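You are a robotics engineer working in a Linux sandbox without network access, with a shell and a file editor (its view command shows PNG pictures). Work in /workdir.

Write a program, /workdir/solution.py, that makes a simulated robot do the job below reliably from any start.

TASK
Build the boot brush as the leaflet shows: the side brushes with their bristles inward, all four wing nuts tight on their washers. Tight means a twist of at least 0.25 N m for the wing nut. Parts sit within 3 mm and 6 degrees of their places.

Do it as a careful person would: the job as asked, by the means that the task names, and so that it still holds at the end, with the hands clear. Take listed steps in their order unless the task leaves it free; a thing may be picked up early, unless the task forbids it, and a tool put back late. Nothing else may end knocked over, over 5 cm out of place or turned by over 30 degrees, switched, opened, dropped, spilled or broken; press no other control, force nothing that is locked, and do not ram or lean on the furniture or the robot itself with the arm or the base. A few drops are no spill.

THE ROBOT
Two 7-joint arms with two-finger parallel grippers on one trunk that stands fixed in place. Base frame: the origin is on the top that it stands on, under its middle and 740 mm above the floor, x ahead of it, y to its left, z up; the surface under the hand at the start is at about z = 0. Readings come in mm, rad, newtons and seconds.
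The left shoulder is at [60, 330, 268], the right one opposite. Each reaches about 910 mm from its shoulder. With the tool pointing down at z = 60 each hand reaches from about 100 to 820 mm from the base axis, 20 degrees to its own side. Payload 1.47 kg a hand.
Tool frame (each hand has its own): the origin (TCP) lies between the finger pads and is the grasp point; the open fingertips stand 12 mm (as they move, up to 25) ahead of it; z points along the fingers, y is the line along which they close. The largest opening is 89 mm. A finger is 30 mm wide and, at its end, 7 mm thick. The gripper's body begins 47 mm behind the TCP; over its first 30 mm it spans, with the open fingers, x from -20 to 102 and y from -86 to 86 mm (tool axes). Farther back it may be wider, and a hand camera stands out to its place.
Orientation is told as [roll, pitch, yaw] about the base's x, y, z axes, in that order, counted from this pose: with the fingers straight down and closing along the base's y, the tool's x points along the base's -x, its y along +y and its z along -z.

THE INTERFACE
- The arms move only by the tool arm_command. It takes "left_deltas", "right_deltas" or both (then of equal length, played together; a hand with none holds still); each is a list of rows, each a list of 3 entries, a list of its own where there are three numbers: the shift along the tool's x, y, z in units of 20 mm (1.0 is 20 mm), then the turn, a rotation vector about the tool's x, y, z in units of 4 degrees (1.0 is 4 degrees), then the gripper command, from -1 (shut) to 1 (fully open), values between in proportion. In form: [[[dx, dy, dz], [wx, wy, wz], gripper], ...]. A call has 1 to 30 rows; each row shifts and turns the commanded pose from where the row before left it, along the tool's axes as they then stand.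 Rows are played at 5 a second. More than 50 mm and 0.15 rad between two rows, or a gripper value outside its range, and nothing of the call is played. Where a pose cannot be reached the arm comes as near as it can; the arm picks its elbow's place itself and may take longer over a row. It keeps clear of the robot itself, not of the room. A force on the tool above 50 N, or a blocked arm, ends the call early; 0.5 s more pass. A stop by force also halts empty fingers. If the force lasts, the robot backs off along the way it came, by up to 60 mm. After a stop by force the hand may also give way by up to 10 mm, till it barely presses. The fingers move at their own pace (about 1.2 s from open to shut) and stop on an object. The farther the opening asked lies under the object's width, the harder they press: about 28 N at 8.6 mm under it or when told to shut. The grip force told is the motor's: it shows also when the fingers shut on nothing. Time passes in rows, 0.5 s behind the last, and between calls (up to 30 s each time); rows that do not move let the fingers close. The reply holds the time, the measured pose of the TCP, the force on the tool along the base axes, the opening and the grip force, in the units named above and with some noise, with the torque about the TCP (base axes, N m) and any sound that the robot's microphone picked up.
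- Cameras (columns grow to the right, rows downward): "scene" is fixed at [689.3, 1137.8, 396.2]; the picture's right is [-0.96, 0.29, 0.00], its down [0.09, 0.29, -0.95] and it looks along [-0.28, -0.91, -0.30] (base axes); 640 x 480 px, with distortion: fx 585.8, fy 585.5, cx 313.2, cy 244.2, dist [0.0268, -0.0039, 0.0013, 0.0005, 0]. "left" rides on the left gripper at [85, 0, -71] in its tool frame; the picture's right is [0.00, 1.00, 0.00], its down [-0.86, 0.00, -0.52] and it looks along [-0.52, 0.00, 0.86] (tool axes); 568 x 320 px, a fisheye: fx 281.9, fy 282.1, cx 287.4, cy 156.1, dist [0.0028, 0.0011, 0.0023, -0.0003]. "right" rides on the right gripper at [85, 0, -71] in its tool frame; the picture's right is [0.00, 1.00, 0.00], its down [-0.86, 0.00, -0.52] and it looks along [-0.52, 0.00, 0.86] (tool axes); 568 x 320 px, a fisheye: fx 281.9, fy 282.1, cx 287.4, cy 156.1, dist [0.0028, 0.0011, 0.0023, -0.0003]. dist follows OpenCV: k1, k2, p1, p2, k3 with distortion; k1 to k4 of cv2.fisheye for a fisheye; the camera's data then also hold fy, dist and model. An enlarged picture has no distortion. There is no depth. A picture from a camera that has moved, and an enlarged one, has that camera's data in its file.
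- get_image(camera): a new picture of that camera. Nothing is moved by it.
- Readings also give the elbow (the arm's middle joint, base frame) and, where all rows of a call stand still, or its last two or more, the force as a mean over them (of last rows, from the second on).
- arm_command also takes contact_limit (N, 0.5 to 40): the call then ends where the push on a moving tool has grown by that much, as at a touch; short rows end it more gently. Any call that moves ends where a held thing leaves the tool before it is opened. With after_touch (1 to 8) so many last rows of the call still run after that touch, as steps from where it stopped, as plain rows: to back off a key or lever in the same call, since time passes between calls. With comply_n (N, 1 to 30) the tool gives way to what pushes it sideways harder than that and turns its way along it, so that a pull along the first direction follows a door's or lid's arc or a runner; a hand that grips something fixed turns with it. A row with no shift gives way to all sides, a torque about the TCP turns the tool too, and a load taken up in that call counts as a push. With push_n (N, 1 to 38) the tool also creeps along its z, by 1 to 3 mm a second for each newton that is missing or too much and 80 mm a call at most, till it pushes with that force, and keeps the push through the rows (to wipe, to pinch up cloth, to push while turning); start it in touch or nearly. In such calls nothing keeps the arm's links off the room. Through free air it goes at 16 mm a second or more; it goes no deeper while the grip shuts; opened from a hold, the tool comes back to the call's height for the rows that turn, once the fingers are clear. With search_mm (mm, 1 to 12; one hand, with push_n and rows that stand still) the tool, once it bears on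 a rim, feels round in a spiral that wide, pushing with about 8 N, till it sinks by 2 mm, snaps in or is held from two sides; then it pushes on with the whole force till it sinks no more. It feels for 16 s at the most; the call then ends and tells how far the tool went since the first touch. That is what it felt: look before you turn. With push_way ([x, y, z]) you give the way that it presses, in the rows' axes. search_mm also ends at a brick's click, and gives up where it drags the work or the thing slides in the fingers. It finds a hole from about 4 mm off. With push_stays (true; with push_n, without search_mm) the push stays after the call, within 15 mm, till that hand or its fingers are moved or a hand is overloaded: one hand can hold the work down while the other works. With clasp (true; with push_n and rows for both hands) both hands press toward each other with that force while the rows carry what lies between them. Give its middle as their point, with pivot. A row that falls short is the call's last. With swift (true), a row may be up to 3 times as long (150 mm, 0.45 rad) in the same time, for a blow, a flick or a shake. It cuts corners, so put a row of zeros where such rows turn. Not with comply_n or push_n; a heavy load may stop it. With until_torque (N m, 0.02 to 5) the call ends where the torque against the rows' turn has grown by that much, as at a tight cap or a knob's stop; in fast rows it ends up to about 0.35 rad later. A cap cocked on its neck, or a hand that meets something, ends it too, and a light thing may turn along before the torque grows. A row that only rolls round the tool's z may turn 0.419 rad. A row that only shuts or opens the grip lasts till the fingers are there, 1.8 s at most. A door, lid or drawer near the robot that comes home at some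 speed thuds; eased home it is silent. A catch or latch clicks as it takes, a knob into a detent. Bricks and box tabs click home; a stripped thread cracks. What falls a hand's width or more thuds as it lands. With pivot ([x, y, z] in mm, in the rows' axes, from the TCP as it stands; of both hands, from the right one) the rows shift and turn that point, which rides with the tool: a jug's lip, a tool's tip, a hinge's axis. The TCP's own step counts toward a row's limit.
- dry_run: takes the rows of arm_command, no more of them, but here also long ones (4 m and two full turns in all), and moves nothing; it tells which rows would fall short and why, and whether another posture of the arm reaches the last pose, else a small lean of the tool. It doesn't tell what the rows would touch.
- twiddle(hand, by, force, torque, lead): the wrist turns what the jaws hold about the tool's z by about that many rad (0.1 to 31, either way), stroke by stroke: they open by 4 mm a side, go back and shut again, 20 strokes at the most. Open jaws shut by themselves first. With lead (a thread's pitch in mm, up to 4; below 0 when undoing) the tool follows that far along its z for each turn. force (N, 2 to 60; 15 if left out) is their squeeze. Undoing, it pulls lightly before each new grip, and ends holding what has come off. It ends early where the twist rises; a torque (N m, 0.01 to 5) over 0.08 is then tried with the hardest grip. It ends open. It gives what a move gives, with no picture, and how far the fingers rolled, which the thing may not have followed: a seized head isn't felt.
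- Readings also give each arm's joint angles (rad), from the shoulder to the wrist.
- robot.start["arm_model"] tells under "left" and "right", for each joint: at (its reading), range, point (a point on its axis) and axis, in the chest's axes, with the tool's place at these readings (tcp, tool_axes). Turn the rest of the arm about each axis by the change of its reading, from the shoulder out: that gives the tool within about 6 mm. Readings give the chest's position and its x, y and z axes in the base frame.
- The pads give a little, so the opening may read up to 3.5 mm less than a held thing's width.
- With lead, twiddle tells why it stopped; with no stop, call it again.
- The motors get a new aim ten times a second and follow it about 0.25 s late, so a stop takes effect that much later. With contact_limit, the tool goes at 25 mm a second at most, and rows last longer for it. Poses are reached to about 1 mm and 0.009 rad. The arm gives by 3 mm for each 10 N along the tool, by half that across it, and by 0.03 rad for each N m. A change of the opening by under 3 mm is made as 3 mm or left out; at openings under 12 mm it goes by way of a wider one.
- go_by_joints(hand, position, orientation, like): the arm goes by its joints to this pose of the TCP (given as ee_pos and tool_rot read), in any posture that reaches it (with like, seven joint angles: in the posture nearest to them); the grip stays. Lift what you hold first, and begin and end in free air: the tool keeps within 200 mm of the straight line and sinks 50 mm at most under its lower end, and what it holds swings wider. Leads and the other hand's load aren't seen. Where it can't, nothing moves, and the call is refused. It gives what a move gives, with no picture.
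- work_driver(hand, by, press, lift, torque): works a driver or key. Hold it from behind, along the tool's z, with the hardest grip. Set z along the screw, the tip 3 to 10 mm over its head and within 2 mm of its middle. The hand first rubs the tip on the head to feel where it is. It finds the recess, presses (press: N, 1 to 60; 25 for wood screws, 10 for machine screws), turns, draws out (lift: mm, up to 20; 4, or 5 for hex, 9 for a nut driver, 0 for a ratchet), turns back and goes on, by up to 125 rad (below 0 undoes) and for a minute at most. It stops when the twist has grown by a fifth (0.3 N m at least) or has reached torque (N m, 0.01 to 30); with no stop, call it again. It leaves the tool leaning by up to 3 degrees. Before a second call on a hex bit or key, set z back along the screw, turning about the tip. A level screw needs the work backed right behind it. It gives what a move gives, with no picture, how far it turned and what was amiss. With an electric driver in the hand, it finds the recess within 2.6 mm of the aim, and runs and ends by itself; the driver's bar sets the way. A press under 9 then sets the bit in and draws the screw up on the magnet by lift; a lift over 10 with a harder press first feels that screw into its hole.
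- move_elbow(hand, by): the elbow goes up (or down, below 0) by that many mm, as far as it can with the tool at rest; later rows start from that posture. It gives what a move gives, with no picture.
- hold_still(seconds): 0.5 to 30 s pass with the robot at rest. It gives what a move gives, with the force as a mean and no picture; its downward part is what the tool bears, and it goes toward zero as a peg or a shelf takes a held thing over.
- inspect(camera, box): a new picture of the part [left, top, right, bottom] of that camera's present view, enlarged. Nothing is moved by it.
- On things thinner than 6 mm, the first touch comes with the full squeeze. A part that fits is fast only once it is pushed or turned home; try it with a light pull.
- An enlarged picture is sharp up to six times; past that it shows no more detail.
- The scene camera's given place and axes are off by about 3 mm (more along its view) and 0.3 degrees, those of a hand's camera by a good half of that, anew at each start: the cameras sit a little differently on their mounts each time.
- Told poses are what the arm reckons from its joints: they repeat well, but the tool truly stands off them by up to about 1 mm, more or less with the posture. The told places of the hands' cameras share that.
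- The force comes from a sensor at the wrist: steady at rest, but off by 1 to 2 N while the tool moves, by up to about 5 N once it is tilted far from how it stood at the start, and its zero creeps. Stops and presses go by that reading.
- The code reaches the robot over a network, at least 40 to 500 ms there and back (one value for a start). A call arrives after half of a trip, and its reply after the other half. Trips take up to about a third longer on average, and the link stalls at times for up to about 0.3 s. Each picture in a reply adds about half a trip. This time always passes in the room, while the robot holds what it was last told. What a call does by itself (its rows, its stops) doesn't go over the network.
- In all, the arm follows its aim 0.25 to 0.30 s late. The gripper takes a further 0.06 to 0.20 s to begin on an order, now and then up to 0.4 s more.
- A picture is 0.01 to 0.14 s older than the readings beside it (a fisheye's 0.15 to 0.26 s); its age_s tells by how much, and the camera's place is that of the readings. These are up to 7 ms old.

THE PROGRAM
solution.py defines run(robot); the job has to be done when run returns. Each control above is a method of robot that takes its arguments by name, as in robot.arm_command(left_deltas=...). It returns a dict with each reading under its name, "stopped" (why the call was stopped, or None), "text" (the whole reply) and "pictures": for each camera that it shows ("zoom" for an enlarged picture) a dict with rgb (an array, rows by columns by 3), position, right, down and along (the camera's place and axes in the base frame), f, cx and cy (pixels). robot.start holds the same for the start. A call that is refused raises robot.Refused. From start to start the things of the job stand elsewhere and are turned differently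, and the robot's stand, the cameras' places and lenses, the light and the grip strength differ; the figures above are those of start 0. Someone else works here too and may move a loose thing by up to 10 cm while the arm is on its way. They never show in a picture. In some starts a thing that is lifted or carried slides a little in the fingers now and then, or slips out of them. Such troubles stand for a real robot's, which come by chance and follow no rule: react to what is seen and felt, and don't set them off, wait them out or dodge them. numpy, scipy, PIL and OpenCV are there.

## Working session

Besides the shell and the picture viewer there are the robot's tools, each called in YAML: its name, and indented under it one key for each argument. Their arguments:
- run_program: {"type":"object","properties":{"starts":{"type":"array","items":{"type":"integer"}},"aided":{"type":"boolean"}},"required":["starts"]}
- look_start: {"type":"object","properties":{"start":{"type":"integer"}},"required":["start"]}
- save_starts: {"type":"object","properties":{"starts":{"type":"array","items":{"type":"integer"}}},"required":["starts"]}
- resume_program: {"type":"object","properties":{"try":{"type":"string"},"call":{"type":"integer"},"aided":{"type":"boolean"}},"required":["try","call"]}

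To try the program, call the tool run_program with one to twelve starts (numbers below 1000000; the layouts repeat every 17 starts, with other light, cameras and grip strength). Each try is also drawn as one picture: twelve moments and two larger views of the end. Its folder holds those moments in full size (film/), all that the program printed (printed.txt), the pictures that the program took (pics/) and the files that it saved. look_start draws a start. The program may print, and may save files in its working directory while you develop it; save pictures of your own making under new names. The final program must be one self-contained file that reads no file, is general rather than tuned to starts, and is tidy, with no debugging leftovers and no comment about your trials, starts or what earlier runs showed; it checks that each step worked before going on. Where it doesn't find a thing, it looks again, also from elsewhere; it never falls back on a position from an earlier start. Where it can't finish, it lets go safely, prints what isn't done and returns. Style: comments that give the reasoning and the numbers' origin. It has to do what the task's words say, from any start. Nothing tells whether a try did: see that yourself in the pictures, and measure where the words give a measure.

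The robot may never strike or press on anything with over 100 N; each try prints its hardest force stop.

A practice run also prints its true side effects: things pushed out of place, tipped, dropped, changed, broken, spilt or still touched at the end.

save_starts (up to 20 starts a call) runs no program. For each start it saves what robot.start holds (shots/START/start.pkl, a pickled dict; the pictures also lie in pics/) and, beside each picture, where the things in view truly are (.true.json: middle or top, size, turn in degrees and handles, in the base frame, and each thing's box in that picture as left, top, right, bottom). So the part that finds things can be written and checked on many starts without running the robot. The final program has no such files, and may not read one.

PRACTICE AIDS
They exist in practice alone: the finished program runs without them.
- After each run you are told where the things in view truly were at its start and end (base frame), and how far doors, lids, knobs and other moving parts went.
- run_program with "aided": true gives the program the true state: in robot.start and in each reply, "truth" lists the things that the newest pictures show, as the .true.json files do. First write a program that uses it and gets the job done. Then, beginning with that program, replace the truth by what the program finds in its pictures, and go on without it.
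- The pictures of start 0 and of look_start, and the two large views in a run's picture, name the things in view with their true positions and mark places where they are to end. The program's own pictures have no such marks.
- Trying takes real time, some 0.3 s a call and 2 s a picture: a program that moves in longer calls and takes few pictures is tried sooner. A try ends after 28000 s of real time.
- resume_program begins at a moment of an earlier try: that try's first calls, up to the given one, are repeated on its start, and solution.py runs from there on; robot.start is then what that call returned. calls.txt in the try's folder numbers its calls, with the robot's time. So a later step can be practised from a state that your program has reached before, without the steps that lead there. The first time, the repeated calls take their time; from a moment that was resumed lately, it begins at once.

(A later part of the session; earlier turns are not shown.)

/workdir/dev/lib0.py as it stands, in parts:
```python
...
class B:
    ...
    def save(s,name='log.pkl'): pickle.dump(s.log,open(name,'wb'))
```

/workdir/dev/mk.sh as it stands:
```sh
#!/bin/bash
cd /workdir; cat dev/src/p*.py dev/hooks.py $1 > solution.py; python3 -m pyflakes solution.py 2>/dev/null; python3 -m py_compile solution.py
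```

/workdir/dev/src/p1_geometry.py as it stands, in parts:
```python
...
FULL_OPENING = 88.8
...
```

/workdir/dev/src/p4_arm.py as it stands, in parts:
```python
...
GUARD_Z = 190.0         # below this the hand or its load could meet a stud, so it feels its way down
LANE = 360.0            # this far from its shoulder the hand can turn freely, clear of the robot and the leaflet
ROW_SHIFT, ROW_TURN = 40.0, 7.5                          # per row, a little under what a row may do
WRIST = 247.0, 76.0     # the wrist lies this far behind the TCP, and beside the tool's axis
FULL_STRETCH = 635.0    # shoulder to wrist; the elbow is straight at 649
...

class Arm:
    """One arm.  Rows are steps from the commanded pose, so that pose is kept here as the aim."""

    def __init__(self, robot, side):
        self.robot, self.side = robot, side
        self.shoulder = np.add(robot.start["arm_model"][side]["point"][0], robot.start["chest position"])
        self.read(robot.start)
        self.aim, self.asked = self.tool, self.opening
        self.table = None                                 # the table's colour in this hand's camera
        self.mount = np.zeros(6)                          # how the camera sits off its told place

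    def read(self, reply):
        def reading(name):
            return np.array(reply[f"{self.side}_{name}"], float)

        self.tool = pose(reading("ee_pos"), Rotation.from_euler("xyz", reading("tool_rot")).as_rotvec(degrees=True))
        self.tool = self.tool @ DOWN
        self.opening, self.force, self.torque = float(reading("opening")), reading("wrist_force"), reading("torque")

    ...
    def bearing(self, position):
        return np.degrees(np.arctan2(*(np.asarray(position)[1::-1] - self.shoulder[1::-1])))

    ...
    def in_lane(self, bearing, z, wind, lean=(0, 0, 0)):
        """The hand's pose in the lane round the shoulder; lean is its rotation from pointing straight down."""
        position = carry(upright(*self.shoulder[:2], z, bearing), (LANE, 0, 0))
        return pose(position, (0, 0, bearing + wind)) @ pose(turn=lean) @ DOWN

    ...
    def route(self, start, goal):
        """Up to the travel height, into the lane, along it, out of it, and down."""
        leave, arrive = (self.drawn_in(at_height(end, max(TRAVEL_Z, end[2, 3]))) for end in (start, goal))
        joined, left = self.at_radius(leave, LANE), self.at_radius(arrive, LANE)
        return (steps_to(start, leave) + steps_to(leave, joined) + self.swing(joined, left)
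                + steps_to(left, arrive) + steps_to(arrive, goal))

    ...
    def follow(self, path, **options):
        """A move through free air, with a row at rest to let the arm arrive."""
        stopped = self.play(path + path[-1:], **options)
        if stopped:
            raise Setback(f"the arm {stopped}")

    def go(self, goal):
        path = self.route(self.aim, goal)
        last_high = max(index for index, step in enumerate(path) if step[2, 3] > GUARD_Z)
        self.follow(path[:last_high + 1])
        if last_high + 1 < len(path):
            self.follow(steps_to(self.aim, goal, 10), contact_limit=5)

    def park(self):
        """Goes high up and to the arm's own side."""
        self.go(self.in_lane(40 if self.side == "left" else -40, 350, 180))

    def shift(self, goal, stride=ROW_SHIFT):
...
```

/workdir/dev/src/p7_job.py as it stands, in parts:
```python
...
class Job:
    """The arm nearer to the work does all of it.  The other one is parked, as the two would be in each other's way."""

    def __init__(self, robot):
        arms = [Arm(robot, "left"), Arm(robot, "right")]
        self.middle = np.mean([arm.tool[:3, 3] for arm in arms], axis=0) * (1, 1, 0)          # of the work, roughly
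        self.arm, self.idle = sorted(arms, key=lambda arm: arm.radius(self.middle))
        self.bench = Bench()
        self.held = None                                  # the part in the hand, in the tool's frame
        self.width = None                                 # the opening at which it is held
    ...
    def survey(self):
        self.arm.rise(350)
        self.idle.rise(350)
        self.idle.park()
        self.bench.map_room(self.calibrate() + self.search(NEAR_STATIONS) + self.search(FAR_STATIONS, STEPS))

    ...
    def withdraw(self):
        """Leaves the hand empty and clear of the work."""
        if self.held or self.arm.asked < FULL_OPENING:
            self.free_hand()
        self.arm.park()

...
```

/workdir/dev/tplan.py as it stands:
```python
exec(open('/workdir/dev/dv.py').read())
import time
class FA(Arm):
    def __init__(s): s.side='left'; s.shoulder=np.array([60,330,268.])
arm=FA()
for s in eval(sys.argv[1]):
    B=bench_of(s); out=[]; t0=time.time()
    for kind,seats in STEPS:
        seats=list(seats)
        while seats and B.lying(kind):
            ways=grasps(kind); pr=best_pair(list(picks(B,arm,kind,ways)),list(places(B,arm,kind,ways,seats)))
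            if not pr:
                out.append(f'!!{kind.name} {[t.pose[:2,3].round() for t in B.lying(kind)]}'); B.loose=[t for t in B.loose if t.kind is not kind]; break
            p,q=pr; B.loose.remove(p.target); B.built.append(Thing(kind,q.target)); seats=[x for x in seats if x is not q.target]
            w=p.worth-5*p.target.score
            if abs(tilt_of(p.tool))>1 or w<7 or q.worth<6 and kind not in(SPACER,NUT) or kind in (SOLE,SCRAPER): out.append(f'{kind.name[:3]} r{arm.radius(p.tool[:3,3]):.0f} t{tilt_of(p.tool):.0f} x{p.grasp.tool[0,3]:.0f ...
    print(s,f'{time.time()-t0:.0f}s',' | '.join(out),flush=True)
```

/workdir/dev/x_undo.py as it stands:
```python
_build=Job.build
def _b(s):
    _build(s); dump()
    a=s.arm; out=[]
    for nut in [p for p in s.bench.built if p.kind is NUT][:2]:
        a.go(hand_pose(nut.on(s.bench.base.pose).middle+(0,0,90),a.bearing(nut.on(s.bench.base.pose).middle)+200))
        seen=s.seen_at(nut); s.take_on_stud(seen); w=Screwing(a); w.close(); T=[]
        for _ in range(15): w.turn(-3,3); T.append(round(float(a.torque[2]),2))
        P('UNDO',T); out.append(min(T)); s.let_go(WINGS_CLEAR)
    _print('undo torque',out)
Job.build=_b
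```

run_program:
  starts: [28,29,31,36,38,40,43,44]

```text
start 28: the program ran to its end; ended at 14 s after 4 calls; force stops 1, the hardest at 59 N; side effects: none; picture: runs/025_start28/film.png
truly, at the start (base frame, mm): boot brush base middle [394.0, 241.0, 66.0], turned -136.0 degrees; sole brush middle [517.0, 392.0, 22.0], turned -144.0 degrees; mud scraper middle [554.0, 466.0, 20.0], turned -140.0 degrees; side brush middle [634.0, 219.0, 25.0], turned 48.0 degrees; sole brush middle [196.0, 142.0, 22.0], turned -132.0 degrees; mud scraper middle [146.0, 100.0, 20.0], turned -137.0 degrees; side brush middle [388.0, -27.0, 25.0], turned 39.0 degrees; green spacer middle [597.0, 321.0, 18.0], turned -153.0 degrees; thick washer middle [542.0, 575.0, 4.0], turned -141.0 degrees; green spacer middle [643.0, 387.0, 18.0], turned -143.0 degrees; thick washer middle [461.0, 517.0, 4.0], turned -127.0 degrees; green spacer middle [321.0, 35.0, 18.0], turned -132.0 degrees; thick washer middle [122.0, 217.0, 4.0], turned -124.0 degrees; green spacer middle [282.0, -12.0, 18.0], turned -106.0 degrees; thick washer middle [128.0, 0.0, 4.0], turned -138.0 degrees; wing nut middle [728.0, 366.0, 11.0], turned -134.0 degrees
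truly, at the end (base frame, mm): boot brush base middle [394.0, 241.0, 66.0], turned -136.0 degrees; sole brush middle [517.0, 392.0, 22.0], turned -144.0 degrees; mud scraper middle [554.0, 466.0, 20.0], turned -140.0 degrees; side brush middle [634.0, 219.0, 25.0], turned 48.0 degrees; sole brush middle [196.0, 142.0, 22.0], turned -132.0 degrees; mud scraper middle [146.0, 100.0, 20.0], turned -137.0 degrees; side brush middle [388.0, -27.0, 25.0], turned 39.0 degrees; green spacer middle [597.0, 321.0, 18.0], turned -153.0 degrees; thick washer middle [542.0, 575.0, 4.0], turned -141.0 degrees; green spacer middle [643.0, 387.0, 18.0], turned -143.0 degrees; thick washer middle [461.0, 517.0, 4.0], turned -127.0 degrees; green spacer middle [321.0, 35.0, 18.0], turned -132.0 degrees; thick washer middle [122.0, 217.0, 4.0], turned -124.0 degrees; green spacer middle [282.0, -12.0, 18.0], turned -106.0 degrees; thick washer middle [128.0, 0.0, 4.0], turned -138.0 degrees; wing nut middle [728.0, 366.0, 11.0], turned -134.0 degrees
Stopped: the arm stopped in row 27 (right hand): the force on the tool passed its limit at 59 N (the readings are from after the stop); the commanded pose is now the measured one.
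Not done: 2 x sole brush to fit, 2 x scraper to fit, 4 x spacer to fit, 2 x side brush to fit, 4 x washer to fit, 4 x wing nut to fit, 4 x wing nut to tighten.

start 29: the program ran to its end; ended at 13 s after 4 calls; force stops 1, the hardest at 54 N; side effects: none; picture: runs/025_start29/film.png
truly, at the start (base frame, mm): boot brush base middle [395.0, 249.0, 66.0], turned -139.0 degrees; sole brush middle [507.0, 423.0, 22.0], turned -130.0 degrees; mud scraper middle [586.0, 449.0, 20.0], turned -136.0 degrees; side brush middle [690.0, 314.0, 25.0], turned 45.0 degrees; sole brush middle [194.0, 167.0, 22.0], turned -139.0 degrees; mud scraper middle [184.0, 62.0, 20.0], turned -137.0 degrees; side brush middle [372.0, -86.0, 25.0], turned 72.0 degrees; green spacer middle [595.0, 202.0, 18.0], turned -101.0 degrees; thick washer middle [494.0, 554.0, 4.0], turned -116.0 degrees; green spacer middle [607.0, 341.0, 18.0], turned -115.0 degrees; thick washer middle [625.0, 509.0, 4.0], turned -146.0 degrees; green spacer middle [284.0, 73.0, 18.0], turned -162.0 degrees; thick washer middle [70.0, 165.0, 4.0], turned -105.0 degrees; green spacer middle [319.0, 42.0, 18.0], turned -107.0 degrees; thick washer middle [102.0, 20.0, 4.0], turned -138.0 degrees; wing nut middle [691.0, 467.0, 11.0], turned -145.0 degrees
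truly, at the end (base frame, mm): boot brush base middle [395.0, 249.0, 66.0], turned -139.0 degrees; sole brush middle [507.0, 423.0, 22.0], turned -130.0 degrees; mud scraper middle [586.0, 449.0, 20.0], turned -136.0 degrees; side brush middle [690.0, 314.0, 25.0], turned 45.0 degrees; sole brush middle [194.0, 167.0, 22.0], turned -139.0 degrees; mud scraper middle [184.0, 62.0, 20.0], turned -137.0 degrees; side brush middle [372.0, -86.0, 25.0], turned 72.0 degrees; green spacer middle [595.0, 202.0, 18.0], turned -101.0 degrees; thick washer middle [494.0, 554.0, 4.0], turned -116.0 degrees; green spacer middle [607.0, 341.0, 18.0], turned -115.0 degrees; thick washer middle [625.0, 509.0, 4.0], turned -146.0 degrees; green spacer middle [284.0, 73.0, 18.0], turned -162.0 degrees; thick washer middle [70.0, 165.0, 4.0], turned -105.0 degrees; green spacer middle [319.0, 42.0, 18.0], turned -107.0 degrees; thick washer middle [102.0, 20.0, 4.0], turned -138.0 degrees; wing nut middle [691.0, 467.0, 11.0], turned -145.0 degrees
Stopped: the arm stopped in row 26 (right hand): the force on the tool passed its limit at 54 N (the readings are from after the stop); the commanded pose is now the measured one.
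Not done: 2 x sole brush to fit, 2 x scraper to fit, 4 x spacer to fit, 2 x side brush to fit, 4 x washer to fit, 4 x wing nut to fit, 4 x wing nut to tighten.

start 31: the program ran to its end; ended at 18 s after 8 calls; force stops 1, the hardest at 59 N; side effects: none; picture: runs/025_start31/film.png
truly, at the start (base frame, mm): boot brush base middle [383.0, 257.0, 66.0], turned -136.0 degrees; sole brush middle [464.0, 461.0, 22.0], turned -136.0 degrees; mud scraper middle [562.0, 461.0, 20.0], turned -129.0 degrees; side brush middle [679.0, 314.0, 25.0], turned 45.0 degrees; sole brush middle [204.0, 167.0, 22.0], turned -144.0 degrees; mud scraper middle [178.0, 76.0, 20.0], turned -132.0 degrees; side brush middle [382.0, 10.0, 25.0], turned 43.0 degrees; green spacer middle [552.0, 376.0, 18.0], turned -130.0 degrees; thick washer middle [507.0, 602.0, 4.0], turned -150.0 degrees; green spacer middle [613.0, 336.0, 18.0], turned -118.0 degrees; thick washer middle [600.0, 520.0, 4.0], turned -108.0 degrees; green spacer middle [257.0, 74.0, 18.0], turned -121.0 degrees; thick washer middle [41.0, 123.0, 4.0], turned -128.0 degrees; green spacer middle [284.0, 107.0, 18.0], turned -123.0 degrees; thick washer middle [285.0, 28.0, 4.0], turned -144.0 degrees; wing nut middle [721.0, 450.0, 11.0], turned -143.0 degrees
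truly, at the end (base frame, mm): boot brush base middle [383.0, 257.0, 66.0], turned -136.0 degrees; sole brush middle [464.0, 461.0, 22.0], turned -136.0 degrees; mud scraper middle [562.0, 461.0, 20.0], turned -129.0 degrees; side brush middle [679.0, 314.0, 25.0], turned 45.0 degrees; sole brush middle [204.0, 167.0, 22.0], turned -144.0 degrees; mud scraper middle [178.0, 76.0, 20.0], turned -132.0 degrees; side brush middle [382.0, 10.0, 25.0], turned 43.0 degrees; green spacer middle [552.0, 376.0, 18.0], turned -130.0 degrees; thick washer middle [507.0, 602.0, 4.0], turned -150.0 degrees; green spacer middle [613.0, 336.0, 18.0], turned -118.0 degrees; thick washer middle [600.0, 520.0, 4.0], turned -108.0 degrees; green spacer middle [257.0, 74.0, 18.0], turned -121.0 degrees; thick washer middle [41.0, 123.0, 4.0], turned -128.0 degrees; green spacer middle [284.0, 107.0, 18.0], turned -123.0 degrees; thick washer middle [285.0, 28.0, 4.0], turned -144.0 degrees; wing nut middle [721.0, 450.0, 11.0], turned -143.0 degrees
Stopped: the arm stopped in row 26 (right hand): the force on the tool passed its limit at 59 N (the readings are from after the stop); the commanded pose is now the measured one.
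Not done: 2 x sole brush to fit, 2 x scraper to fit, 4 x spacer to fit, 2 x side brush to fit, 4 x washer to fit, 4 x wing nut to fit, 4 x wing nut to tighten.

start 36: the program ran to its end; ended at 14 s after 3 calls; force stops 1, the hardest at 66 N; side effects: none; picture: runs/025_start36/film.png
truly, at the start (base frame, mm): boot brush base middle [386.0, 257.0, 66.0], turned -142.0 degrees; sole brush middle [507.0, 426.0, 22.0], turned -133.0 degrees; mud scraper middle [573.0, 465.0, 20.0], turned -133.0 degrees; side brush middle [717.0, 356.0, 25.0], turned 43.0 degrees; sole brush middle [242.0, 111.0, 22.0], turned -143.0 degrees; mud scraper middle [160.0, 83.0, 20.0], turned -132.0 degrees; side brush middle [332.0, -87.0, 25.0], turned 41.0 degrees; green spacer middle [562.0, 184.0, 18.0], turned -131.0 degrees; thick washer middle [460.0, 540.0, 4.0], turned -100.0 degrees; green spacer middle [622.0, 347.0, 18.0], turned -156.0 degrees; thick washer middle [584.0, 537.0, 4.0], turned -102.0 degrees; green spacer middle [434.0, 45.0, 18.0], turned -137.0 degrees; thick washer middle [55.0, 90.0, 4.0], turned -164.0 degrees; green spacer middle [282.0, -36.0, 18.0], turned -123.0 degrees; thick washer middle [149.0, 172.0, 4.0], turned -162.0 degrees; wing nut middle [669.0, 485.0, 11.0], turned -133.0 degrees
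truly, at the end (base frame, mm): boot brush base middle [386.0, 257.0, 66.0], turned -142.0 degrees; sole brush middle [507.0, 426.0, 22.0], turned -133.0 degrees; mud scraper middle [573.0, 465.0, 20.0], turned -133.0 degrees; side brush middle [717.0, 356.0, 25.0], turned 43.0 degrees; sole brush middle [242.0, 111.0, 22.0], turned -143.0 degrees; mud scraper middle [160.0, 83.0, 20.0], turned -132.0 degrees; side brush middle [332.0, -87.0, 25.0], turned 41.0 degrees; green spacer middle [562.0, 184.0, 18.0], turned -131.0 degrees; thick washer middle [460.0, 540.0, 4.0], turned -100.0 degrees; green spacer middle [622.0, 347.0, 18.0], turned -156.0 degrees; thick washer middle [584.0, 537.0, 4.0], turned -102.0 degrees; green spacer middle [434.0, 45.0, 18.0], turned -137.0 degrees; thick washer middle [55.0, 90.0, 4.0], turned -164.0 degrees; green spacer middle [282.0, -36.0, 18.0], turned -123.0 degrees; thick washer middle [149.0, 172.0, 4.0], turned -162.0 degrees; wing nut middle [669.0, 485.0, 11.0], turned -133.0 degrees
Stopped: the arm stopped in row 27 (right hand): the force on the tool passed its limit at 66 N (the readings are from after the stop); the commanded pose is now the measured one.
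Not done: 2 x sole brush to fit, 2 x scraper to fit, 4 x spacer to fit, 2 x side brush to fit, 4 x washer to fit, 4 x wing nut to fit, 4 x wing nut to tighten.

start 38: the program ran to its end; ended at 18 s after 7 calls; force stops 1, the hardest at 50 N; side effects: none; picture: runs/025_start38/film.png
truly, at the start (base frame, mm): boot brush base middle [383.0, 227.0, 66.0], turned -134.0 degrees; sole brush middle [471.0, 430.0, 22.0], turned -114.0 degrees; mud scraper middle [568.0, 449.0, 20.0], turned -134.0 degrees; side brush middle [731.0, 261.0, 25.0], turned 19.0 degrees; sole brush middle [238.0, 114.0, 22.0], turned -136.0 degrees; mud scraper middle [186.0, 64.0, 20.0], turned -132.0 degrees; side brush middle [357.0, -43.0, 25.0], turned 39.0 degrees; green spacer middle [592.0, 271.0, 18.0], turned -159.0 degrees; thick washer middle [575.0, 580.0, 4.0], turned -113.0 degrees; green spacer middle [648.0, 389.0, 18.0], turned -152.0 degrees; thick washer middle [645.0, 515.0, 4.0], turned -160.0 degrees; green spacer middle [313.0, 47.0, 18.0], turned -132.0 degrees; thick washer middle [137.0, 219.0, 4.0], turned -129.0 degrees; green spacer middle [257.0, -6.0, 18.0], turned -135.0 degrees; thick washer middle [92.0, 64.0, 4.0], turned -107.0 degrees; wing nut middle [654.0, 462.0, 11.0], turned -120.0 degrees
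truly, at the end (base frame, mm): boot brush base middle [383.0, 227.0, 66.0], turned -134.0 degrees; sole brush middle [471.0, 430.0, 22.0], turned -114.0 degrees; mud scraper middle [568.0, 449.0, 20.0], turned -134.0 degrees; side brush middle [731.0, 261.0, 25.0], turned 19.0 degrees; sole brush middle [238.0, 114.0, 22.0], turned -136.0 degrees; mud scraper middle [186.0, 64.0, 20.0], turned -132.0 degrees; side brush middle [357.0, -43.0, 25.0], turned 39.0 degrees; green spacer middle [592.0, 271.0, 18.0], turned -159.0 degrees; thick washer middle [575.0, 580.0, 4.0], turned -113.0 degrees; green spacer middle [648.0, 389.0, 18.0], turned -152.0 degrees; thick washer middle [645.0, 515.0, 4.0], turned -160.0 degrees; green spacer middle [313.0, 47.0, 18.0], turned -132.0 degrees; thick washer middle [137.0, 219.0, 4.0], turned -129.0 degrees; green spacer middle [257.0, -6.0, 18.0], turned -135.0 degrees; thick washer middle [92.0, 64.0, 4.0], turned -107.0 degrees; wing nut middle [654.0, 462.0, 11.0], turned -120.0 degrees
Stopped: the arm stopped in row 26 (right hand): the force on the tool passed its limit at 50 N (the readings are from after the stop); the commanded pose is now the measured one.
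Not done: 2 x sole brush to fit, 2 x scraper to fit, 4 x spacer to fit, 2 x side brush to fit, 4 x washer to fit, 4 x wing nut to fit, 4 x wing nut to tighten.

start 40: the program ran to its end; ended at 19 s after 8 calls; force stops 1, the hardest at 64 N; side effects: none; picture: runs/025_start40/film.png
truly, at the start (base frame, mm): boot brush base middle [373.0, 255.0, 66.0], turned -131.0 degrees; sole brush middle [504.0, 412.0, 22.0], turned -140.0 degrees; mud scraper middle [541.0, 484.0, 20.0], turned -137.0 degrees; side brush middle [734.0, 287.0, 25.0], turned 37.0 degrees; sole brush middle [237.0, 111.0, 22.0], turned -130.0 degrees; mud scraper middle [156.0, 90.0, 20.0], turned -135.0 degrees; side brush middle [375.0, -28.0, 25.0], turned 52.0 degrees; green spacer middle [559.0, 221.0, 18.0], turned -119.0 degrees; thick washer middle [463.0, 580.0, 4.0], turned -148.0 degrees; green spacer middle [626.0, 301.0, 18.0], turned -145.0 degrees; thick washer middle [531.0, 558.0, 4.0], turned -118.0 degrees; green spacer middle [341.0, 43.0, 18.0], turned -140.0 degrees; thick washer middle [45.0, 121.0, 4.0], turned -112.0 degrees; green spacer middle [299.0, 23.0, 18.0], turned -127.0 degrees; thick washer middle [157.0, -34.0, 4.0], turned -130.0 degrees; wing nut middle [657.0, 439.0, 11.0], turned -150.0 degrees
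truly, at the end (base frame, mm): boot brush base middle [373.0, 255.0, 66.0], turned -131.0 degrees; sole brush middle [504.0, 412.0, 22.0], turned -140.0 degrees; mud scraper middle [541.0, 484.0, 20.0], turned -137.0 degrees; side brush middle [734.0, 287.0, 25.0], turned 37.0 degrees; sole brush middle [237.0, 111.0, 22.0], turned -130.0 degrees; mud scraper middle [156.0, 90.0, 20.0], turned -135.0 degrees; side brush middle [375.0, -28.0, 25.0], turned 52.0 degrees; green spacer middle [559.0, 221.0, 18.0], turned -119.0 degrees; thick washer middle [463.0, 580.0, 4.0], turned -148.0 degrees; green spacer middle [626.0, 301.0, 18.0], turned -145.0 degrees; thick washer middle [531.0, 558.0, 4.0], turned -118.0 degrees; green spacer middle [341.0, 43.0, 18.0], turned -140.0 degrees; thick washer middle [45.0, 121.0, 4.0], turned -112.0 degrees; green spacer middle [299.0, 23.0, 18.0], turned -127.0 degrees; thick washer middle [157.0, -34.0, 4.0], turned -130.0 degrees; wing nut middle [657.0, 439.0, 11.0], turned -150.0 degrees
Stopped: the arm stopped in row 26 (right hand): the force on the tool passed its limit at 64 N (the readings are from after the stop); the commanded pose is now the measured one.
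Not done: 2 x sole brush to fit, 2 x scraper to fit, 4 x spacer to fit, 2 x side brush to fit, 4 x washer to fit, 4 x wing nut to fit, 4 x wing nut to tighten.

start 43: the program ran to its end; ended at 20 s after 8 calls; force stops 1, the hardest at 55 N; side effects: none; picture: runs/025_start43/film.png
truly, at the start (base frame, mm): boot brush base middle [393.0, 238.0, 66.0], turned -134.0 degrees; sole brush middle [507.0, 414.0, 22.0], turned -129.0 degrees; mud scraper middle [583.0, 442.0, 20.0], turned -131.0 degrees; side brush middle [733.0, 289.0, 25.0], turned 50.0 degrees; sole brush middle [182.0, 194.0, 22.0], turned -136.0 degrees; mud scraper middle [142.0, 120.0, 20.0], turned -138.0 degrees; side brush middle [322.0, -53.0, 25.0], turned 45.0 degrees; green spacer middle [615.0, 300.0, 18.0], turned -110.0 degrees; thick washer middle [620.0, 555.0, 4.0], turned -103.0 degrees; green spacer middle [653.0, 345.0, 18.0], turned -132.0 degrees; thick washer middle [513.0, 506.0, 4.0], turned -136.0 degrees; green spacer middle [302.0, 77.0, 18.0], turned -136.0 degrees; thick washer middle [25.0, 166.0, 4.0], turned -143.0 degrees; green spacer middle [232.0, 58.0, 18.0], turned -109.0 degrees; thick washer middle [74.0, 48.0, 4.0], turned -136.0 degrees; wing nut middle [651.0, 470.0, 11.0], turned -127.0 degrees
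truly, at the end (base frame, mm): boot brush base middle [393.0, 238.0, 66.0], turned -134.0 degrees; sole brush middle [507.0, 414.0, 22.0], turned -129.0 degrees; mud scraper middle [583.0, 442.0, 20.0], turned -131.0 degrees; side brush middle [733.0, 289.0, 25.0], turned 50.0 degrees; sole brush middle [182.0, 194.0, 22.0], turned -136.0 degrees; mud scraper middle [142.0, 120.0, 20.0], turned -138.0 degrees; side brush middle [322.0, -53.0, 25.0], turned 45.0 degrees; green spacer middle [615.0, 300.0, 18.0], turned -110.0 degrees; thick washer middle [620.0, 555.0, 4.0], turned -103.0 degrees; green spacer middle [653.0, 345.0, 18.0], turned -132.0 degrees; thick washer middle [513.0, 506.0, 4.0], turned -136.0 degrees; green spacer middle [302.0, 77.0, 18.0], turned -136.0 degrees; thick washer middle [25.0, 166.0, 4.0], turned -143.0 degrees; green spacer middle [232.0, 58.0, 18.0], turned -109.0 degrees; thick washer middle [74.0, 48.0, 4.0], turned -136.0 degrees; wing nut middle [651.0, 470.0, 11.0], turned -127.0 degrees
Stopped: the arm stopped in row 26 (right hand): the force on the tool passed its limit at 55 N (the readings are from after the stop); the commanded pose is now the measured one.
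Not done: 2 x sole brush to fit, 2 x scraper to fit, 4 x spacer to fit, 2 x side brush to fit, 4 x washer to fit, 4 x wing nut to fit, 4 x wing nut to tighten.

start 44: the program ran to its end; ended at 13 s after 3 calls; force stops 1, the hardest at 59 N; side effects: none; picture: runs/025_start44/film.png
truly, at the start (base frame, mm): boot brush base middle [382.0, 253.0, 66.0], turned -126.0 degrees; sole brush middle [526.0, 401.0, 22.0], turned -130.0 degrees; mud scraper middle [578.0, 445.0, 20.0], turned -135.0 degrees; side brush middle [743.0, 303.0, 25.0], turned 57.0 degrees; sole brush middle [241.0, 117.0, 22.0], turned -137.0 degrees; mud scraper middle [139.0, 102.0, 20.0], turned -133.0 degrees; side brush middle [322.0, -53.0, 25.0], turned 45.0 degrees; green spacer middle [617.0, 313.0, 18.0], turned -126.0 degrees; thick washer middle [482.0, 549.0, 4.0], turned -142.0 degrees; green spacer middle [627.0, 219.0, 18.0], turned -127.0 degrees; thick washer middle [582.0, 535.0, 4.0], turned -112.0 degrees; green spacer middle [335.0, 41.0, 18.0], turned -120.0 degrees; thick washer middle [35.0, 149.0, 4.0], turned -97.0 degrees; green spacer middle [307.0, 9.0, 18.0], turned -136.0 degrees; thick washer middle [236.0, 34.0, 4.0], turned -126.0 degrees; wing nut middle [716.0, 385.0, 11.0], turned -145.0 degrees
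truly, at the end (base frame, mm): boot brush base middle [382.0, 253.0, 66.0], turned -126.0 degrees; sole brush middle [526.0, 401.0, 22.0], turned -130.0 degrees; mud scraper middle [578.0, 445.0, 20.0], turned -135.0 degrees; side brush middle [743.0, 303.0, 25.0], turned 57.0 degrees; sole brush middle [241.0, 117.0, 22.0], turned -137.0 degrees; mud scraper middle [139.0, 102.0, 20.0], turned -133.0 degrees; side brush middle [322.0, -53.0, 25.0], turned 45.0 degrees; green spacer middle [617.0, 313.0, 18.0], turned -126.0 degrees; thick washer middle [482.0, 549.0, 4.0], turned -142.0 degrees; green spacer middle [627.0, 219.0, 18.0], turned -127.0 degrees; thick washer middle [582.0, 535.0, 4.0], turned -112.0 degrees; green spacer middle [335.0, 41.0, 18.0], turned -120.0 degrees; thick washer middle [35.0, 149.0, 4.0], turned -97.0 degrees; green spacer middle [307.0, 9.0, 18.0], turned -136.0 degrees; thick washer middle [236.0, 34.0, 4.0], turned -126.0 degrees; wing nut middle [716.0, 385.0, 11.0], turned -145.0 degrees
Stopped: the arm stopped in row 26 (right hand): the force on the tool passed its limit at 59 N (the readings are from after the stop); the commanded pose is now the measured one.
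Not done: 2 x sole brush to fit, 2 x scraper to fit, 4 x spacer to fit, 2 x side brush to fit, 4 x washer to fit, 4 x wing nut to fit, 4 x wing nut to tighten.
```

```bash
cd /workdir; ls runs/025_start43 runs/025_start43/film; cat runs/025_start43/calls.txt | cut -c1-300; python3 - <<'E'
from PIL import Image
import glob,numpy as np
a=[sorted(glob.glob(f'runs/025_start{s}/film/*'))[k] for s,k in((43,6),(43,8),(28,-1),(38,7))]
ims=[np.array(Image.open(f).convert('RGB').resize((640,480))) for f in a]
Image.fromarray(np.vstack([np.hstack(ims[:2]),np.hstack(ims[2:])])).save('/tmp/m.png')
E
```

```text
runs/025_start43:
calls.txt
film
film.png
log.pkl
pics
printed.txt
solution.py
trace.txt

runs/025_start43/film:
00_0s.png
01_0s.png
02_8s.png
03_8s.png
04_8s.png
05_14s.png
06_14s.png
07_19s.png
08_19s.png
09_19s.png
10_20s.png
11_20s.png
1 1.3 s arm_command
2 2.6 s arm_command
3 8.3 s arm_command
4 10.1 s hold_still
5 11.0 s arm_command
6 12.9 s arm_command
7 13.9 s arm_command
8 19.4 s arm_command
```

View /tmp/m.png

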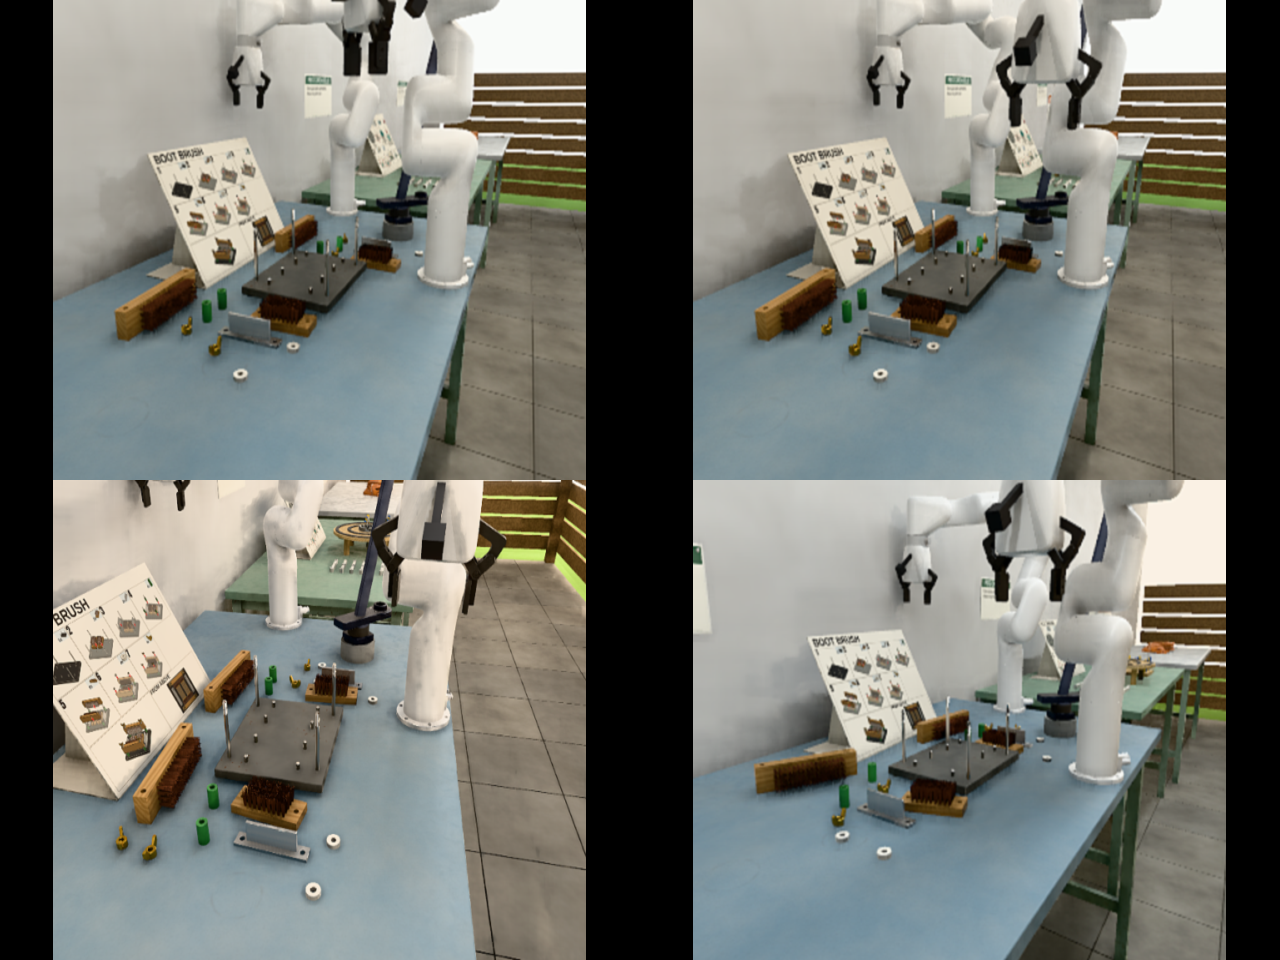

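```bash
cd /workdir; python3 - <<'E'
p='dev/src/p4_arm.py'; s=open(p).read()
s=s.replace('''    def park(self):
        """Goes high up and to the arm's own side."""
        self.go(self.in_lane(40 if self.side == "left" else -40, 350, 180))
''','''    def fold_away(self):
        """Draws the hand in before its shoulder, camera to the outside.  It feels its way, as a wall may be near."""
        self.lane = FOLDED
        self.follow(self.route(self.aim, self.in_lane(0, 400, 270 if self.side == "left" else 90)), contact_limit=10)
''')
s=s.replace("LANE = 360.0            # this far from its shoulder the hand can turn freely, clear of the robot and the leaflet\n",
"LANE = 360.0            # this far from its shoulder the hand can turn freely, clear of the robot and the leaflet\nFOLDED = 240.0          # and this far an idle hand waits\n")
a=s.index('class Arm:')
s=s[:a]+s[a:].replace('LANE','self.lane').replace('''        self.table = None  ''','''        self.lane = LANE
        self.table = None  ''')
open(p,'w').write(s)
p='dev/src/p7_job.py'; s=open(p).read()
s=s.replace("self.idle.park()","self.idle.fold_away()").replace("        self.arm.park()","        self.arm.go(self.arm.in_lane(self.arm.bearing(self.middle), 350, 180))")
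s=s.replace("The other one is parked,","The other one is folded away,")
s=s.replace("if self.held or self.arm.asked < FULL_OPENING:","if self.held or self.arm.aim[2, 3] < GUARD_Z:")
open(p,'w').write(s)
E
sed -i "s/s.side='left';/s.side='left'; s.lane=LANE;/" dev/tplan.py
cat > /tmp/x_s.py <<'E'
Job.build=Job.survey
E
dev/mk.sh /tmp/x_s.py
```

```text
(no output)
```

run_program:
  starts: [28,36]

```text
start 28: the program ran to its end; ended at 87 s after 40 calls; force stops 0; side effects: none; picture: runs/026_start28/film.png
truly, at the start (base frame, mm): boot brush base middle [394.0, 241.0, 66.0], turned -136.0 degrees; sole brush middle [517.0, 392.0, 22.0], turned -144.0 degrees; mud scraper middle [554.0, 466.0, 20.0], turned -140.0 degrees; side brush middle [634.0, 219.0, 25.0], turned 48.0 degrees; sole brush middle [196.0, 142.0, 22.0], turned -132.0 degrees; mud scraper middle [146.0, 100.0, 20.0], turned -137.0 degrees; side brush middle [388.0, -27.0, 25.0], turned 39.0 degrees; green spacer middle [597.0, 321.0, 18.0], turned -153.0 degrees; thick washer middle [542.0, 575.0, 4.0], turned -141.0 degrees; green spacer middle [643.0, 387.0, 18.0], turned -143.0 degrees; thick washer middle [461.0, 517.0, 4.0], turned -127.0 degrees; green spacer middle [321.0, 35.0, 18.0], turned -132.0 degrees; thick washer middle [122.0, 217.0, 4.0], turned -124.0 degrees; green spacer middle [282.0, -12.0, 18.0], turned -106.0 degrees; thick washer middle [128.0, 0.0, 4.0], turned -138.0 degrees; wing nut middle [728.0, 366.0, 11.0], turned -134.0 degrees
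truly, at the end (base frame, mm): boot brush base middle [394.0, 241.0, 66.0], turned -136.0 degrees; sole brush middle [517.0, 392.0, 22.0], turned -144.0 degrees; mud scraper middle [554.0, 466.0, 20.0], turned -140.0 degrees; side brush middle [634.0, 219.0, 25.0], turned 48.0 degrees; sole brush middle [196.0, 142.0, 22.0], turned -132.0 degrees; mud scraper middle [146.0, 100.0, 20.0], turned -137.0 degrees; side brush middle [388.0, -27.0, 25.0], turned 39.0 degrees; green spacer middle [597.0, 321.0, 18.0], turned -153.0 degrees; thick washer middle [542.0, 575.0, 4.0], turned -141.0 degrees; green spacer middle [643.0, 387.0, 18.0], turned -143.0 degrees; thick washer middle [461.0, 517.0, 4.0], turned -127.0 degrees; green spacer middle [321.0, 35.0, 18.0], turned -132.0 degrees; thick washer middle [122.0, 217.0, 4.0], turned -124.0 degrees; green spacer middle [282.0, -12.0, 18.0], turned -106.0 degrees; thick washer middle [128.0, 0.0, 4.0], turned -138.0 degrees; wing nut middle [728.0, 366.0, 11.0], turned -134.0 degrees
Not done: 2 x sole brush to fit, 2 x scraper to fit, 4 x spacer to fit, 2 x side brush to fit, 4 x washer to fit, 4 x wing nut to fit, 4 x wing nut to tighten.

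start 36: the program ran to its end; ended at 95 s after 39 calls; force stops 0; side effects: none; picture: runs/026_start36/film.png
truly, at the start (base frame, mm): boot brush base middle [386.0, 257.0, 66.0], turned -142.0 degrees; sole brush middle [507.0, 426.0, 22.0], turned -133.0 degrees; mud scraper middle [573.0, 465.0, 20.0], turned -133.0 degrees; side brush middle [717.0, 356.0, 25.0], turned 43.0 degrees; sole brush middle [242.0, 111.0, 22.0], turned -143.0 degrees; mud scraper middle [160.0, 83.0, 20.0], turned -132.0 degrees; side brush middle [332.0, -87.0, 25.0], turned 41.0 degrees; green spacer middle [562.0, 184.0, 18.0], turned -131.0 degrees; thick washer middle [460.0, 540.0, 4.0], turned -100.0 degrees; green spacer middle [622.0, 347.0, 18.0], turned -156.0 degrees; thick washer middle [584.0, 537.0, 4.0], turned -102.0 degrees; green spacer middle [434.0, 45.0, 18.0], turned -137.0 degrees; thick washer middle [55.0, 90.0, 4.0], turned -164.0 degrees; green spacer middle [282.0, -36.0, 18.0], turned -123.0 degrees; thick washer middle [149.0, 172.0, 4.0], turned -162.0 degrees; wing nut middle [669.0, 485.0, 11.0], turned -133.0 degrees
truly, at the end (base frame, mm): boot brush base middle [386.0, 257.0, 66.0], turned -142.0 degrees; sole brush middle [507.0, 426.0, 22.0], turned -133.0 degrees; mud scraper middle [573.0, 465.0, 20.0], turned -133.0 degrees; side brush middle [717.0, 356.0, 25.0], turned 43.0 degrees; sole brush middle [242.0, 111.0, 22.0], turned -143.0 degrees; mud scraper middle [160.0, 83.0, 20.0], turned -132.0 degrees; side brush middle [332.0, -87.0, 25.0], turned 41.0 degrees; green spacer middle [562.0, 184.0, 18.0], turned -131.0 degrees; thick washer middle [460.0, 540.0, 4.0], turned -100.0 degrees; green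 spacer middle [622.0, 347.0, 18.0], turned -156.0 degrees; thick washer middle [584.0, 537.0, 4.0], turned -102.0 degrees; green spacer middle [434.0, 45.0, 18.0], turned -137.0 degrees; thick washer middle [55.0, 90.0, 4.0], turned -164.0 degrees; green spacer middle [282.0, -36.0, 18.0], turned -123.0 degrees; thick washer middle [149.0, 172.0, 4.0], turned -162.0 degrees; wing nut middle [669.0, 485.0, 11.0], turned -133.0 degrees
Not done: 2 x sole brush to fit, 2 x scraper to fit, 4 x spacer to fit, 2 x side brush to fit, 4 x washer to fit, 4 x wing nut to fit, 4 x wing nut to tighten.
```

```bash
cd /workdir; cat runs/026_start{28,36}/trace.txt | cut -c1-600; cat dev/show.py; python3 dev/show.py 026_start28 'range(len(L))' 4 420 next 2>&1 | tail -3
```

```text
[8 34s]   fit find_base #0 base [-2.63  1.57 -0.  ] [ 0.   -0.    0.39] 1.00 [0.97 1.  ]
[8 34s]   base [393.9  239.66] 44.4
[24 60s] mount [-0.93  0.39 -3.52  0.04 -0.02 -0.14] 5 base [393.94 240.55] 44.5
[39 82s] survey [('scr', 553, 465, 0.83), ('was', 541, 575, 0.85), ('sid', 645, 208, 0.89), ('win', 762, 319, 0.72), ('sol', 518, 392, 0.81), ('spa', 644, 388, 0.9), ('spa', 597, 322, 0.89), ('win', 729, 368, 0.81), ('was', 461, 518, 0.9), ('sid', 397, -39, 0.92), ('sol', 195, 142, 0.79), ('scr', 145, 101, 0.84), ('spa', 321, 36, 0.89), ('spa', 282, -12, 0.85), ('win', 170, -14, 0.65), ('win', 247, 46, 0.59), ('was', 121, 218, 0.9), ('was', 127, 0, 0.86)]
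[40 87s] PRINT Not done: 2 x sole brush to fit, 2 x scraper to fit, 4 x spacer to fit, 2 x side brush to fit, 4 x washer to fit, 4 x wing nut to fit, 4 x wing nut to tighten.
[40 87s] END 66.0635974407196 4.663693361
[7 34s]   fit find_base #0 base [-2.19 -0.28 -0.  ] [-0.    0.   -1.64] 1.00 [0.97 0.99]
[7 34s]   base [386.67 256.35] 38.4
[23 63s] mount [-0.68  0.68 -5.2   0.04  0.06  0.13] 5 base [385.97 257.14] 38.3
[38 90s] survey [('scr', 573, 466, 0.96), ('was', 460, 541, 0.94), ('was', 584, 539, 0.94), ('sid', 727, 345, 0.91), ('win', 669, 486, 0.51), ('sol', 508, 426, 0.85), ('spa', 622, 347, 0.92), ('spa', 563, 184, 0.87), ('win', 684, 435, 0.8), ('sid', 343, -98, 0.92), ('sol', 243, 111, 0.82), ('scr', 161, 83, 0.83), ('spa', 435, 45, 0.92), ('spa', 283, -36, 0.9), ('win', 230, -69, 0.71), ('win', 186, -22, 0.7), ('was', 55, 90, 0.93), ('was', 149, 172, 0.87)]
[39 95s] PRINT Not done: 2 x sole brush to fit, 2 x scraper to fit, 4 x spacer to fit, 2 x side brush to fit, 4 x washer to fit, 4 x wing nut to fit, 4 x wing nut to tighten.
[39 95s] END 70.13386845588684 4.93820945
exec(open('/workdir/dev/dv.py').read())
L=loadlog(sys.argv[1]); ims=[]; idx=eval(sys.argv[2]); nxt=len(sys.argv)>5
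for i in idx:
    v=lv(L[i]); w=lv(L[min(i+1,len(L)-1)]) if nxt else v
    th=w.things+([v.held] if v.held else [])
    im=v.rgb.copy()
    for t in th:
        Pp,_,c=model_edges(t,v,[o for o in th if o is not t])
        for q in v.project(carry(t.pose,Pp)): cv2.circle(im,tuple(q.round().astype(int)),1 if t.kind is BASE else 0,(255,0,255) if t.kind is BASE else (255,255,0),-1)
    ims.append(im)
mont(ims,'/tmp/m.png',int(sys.argv[3]) if len(sys.argv)>3 else 3,int(sys.argv[4]) if len(sys.argv)>4 and int(sys.argv[4]) else None,[f"{i} {L[i]['tag']}" for i in idx])
```

```bash
cd /workdir; dev/mk.sh dev/x_undo.py
```

```text
(no output)
```

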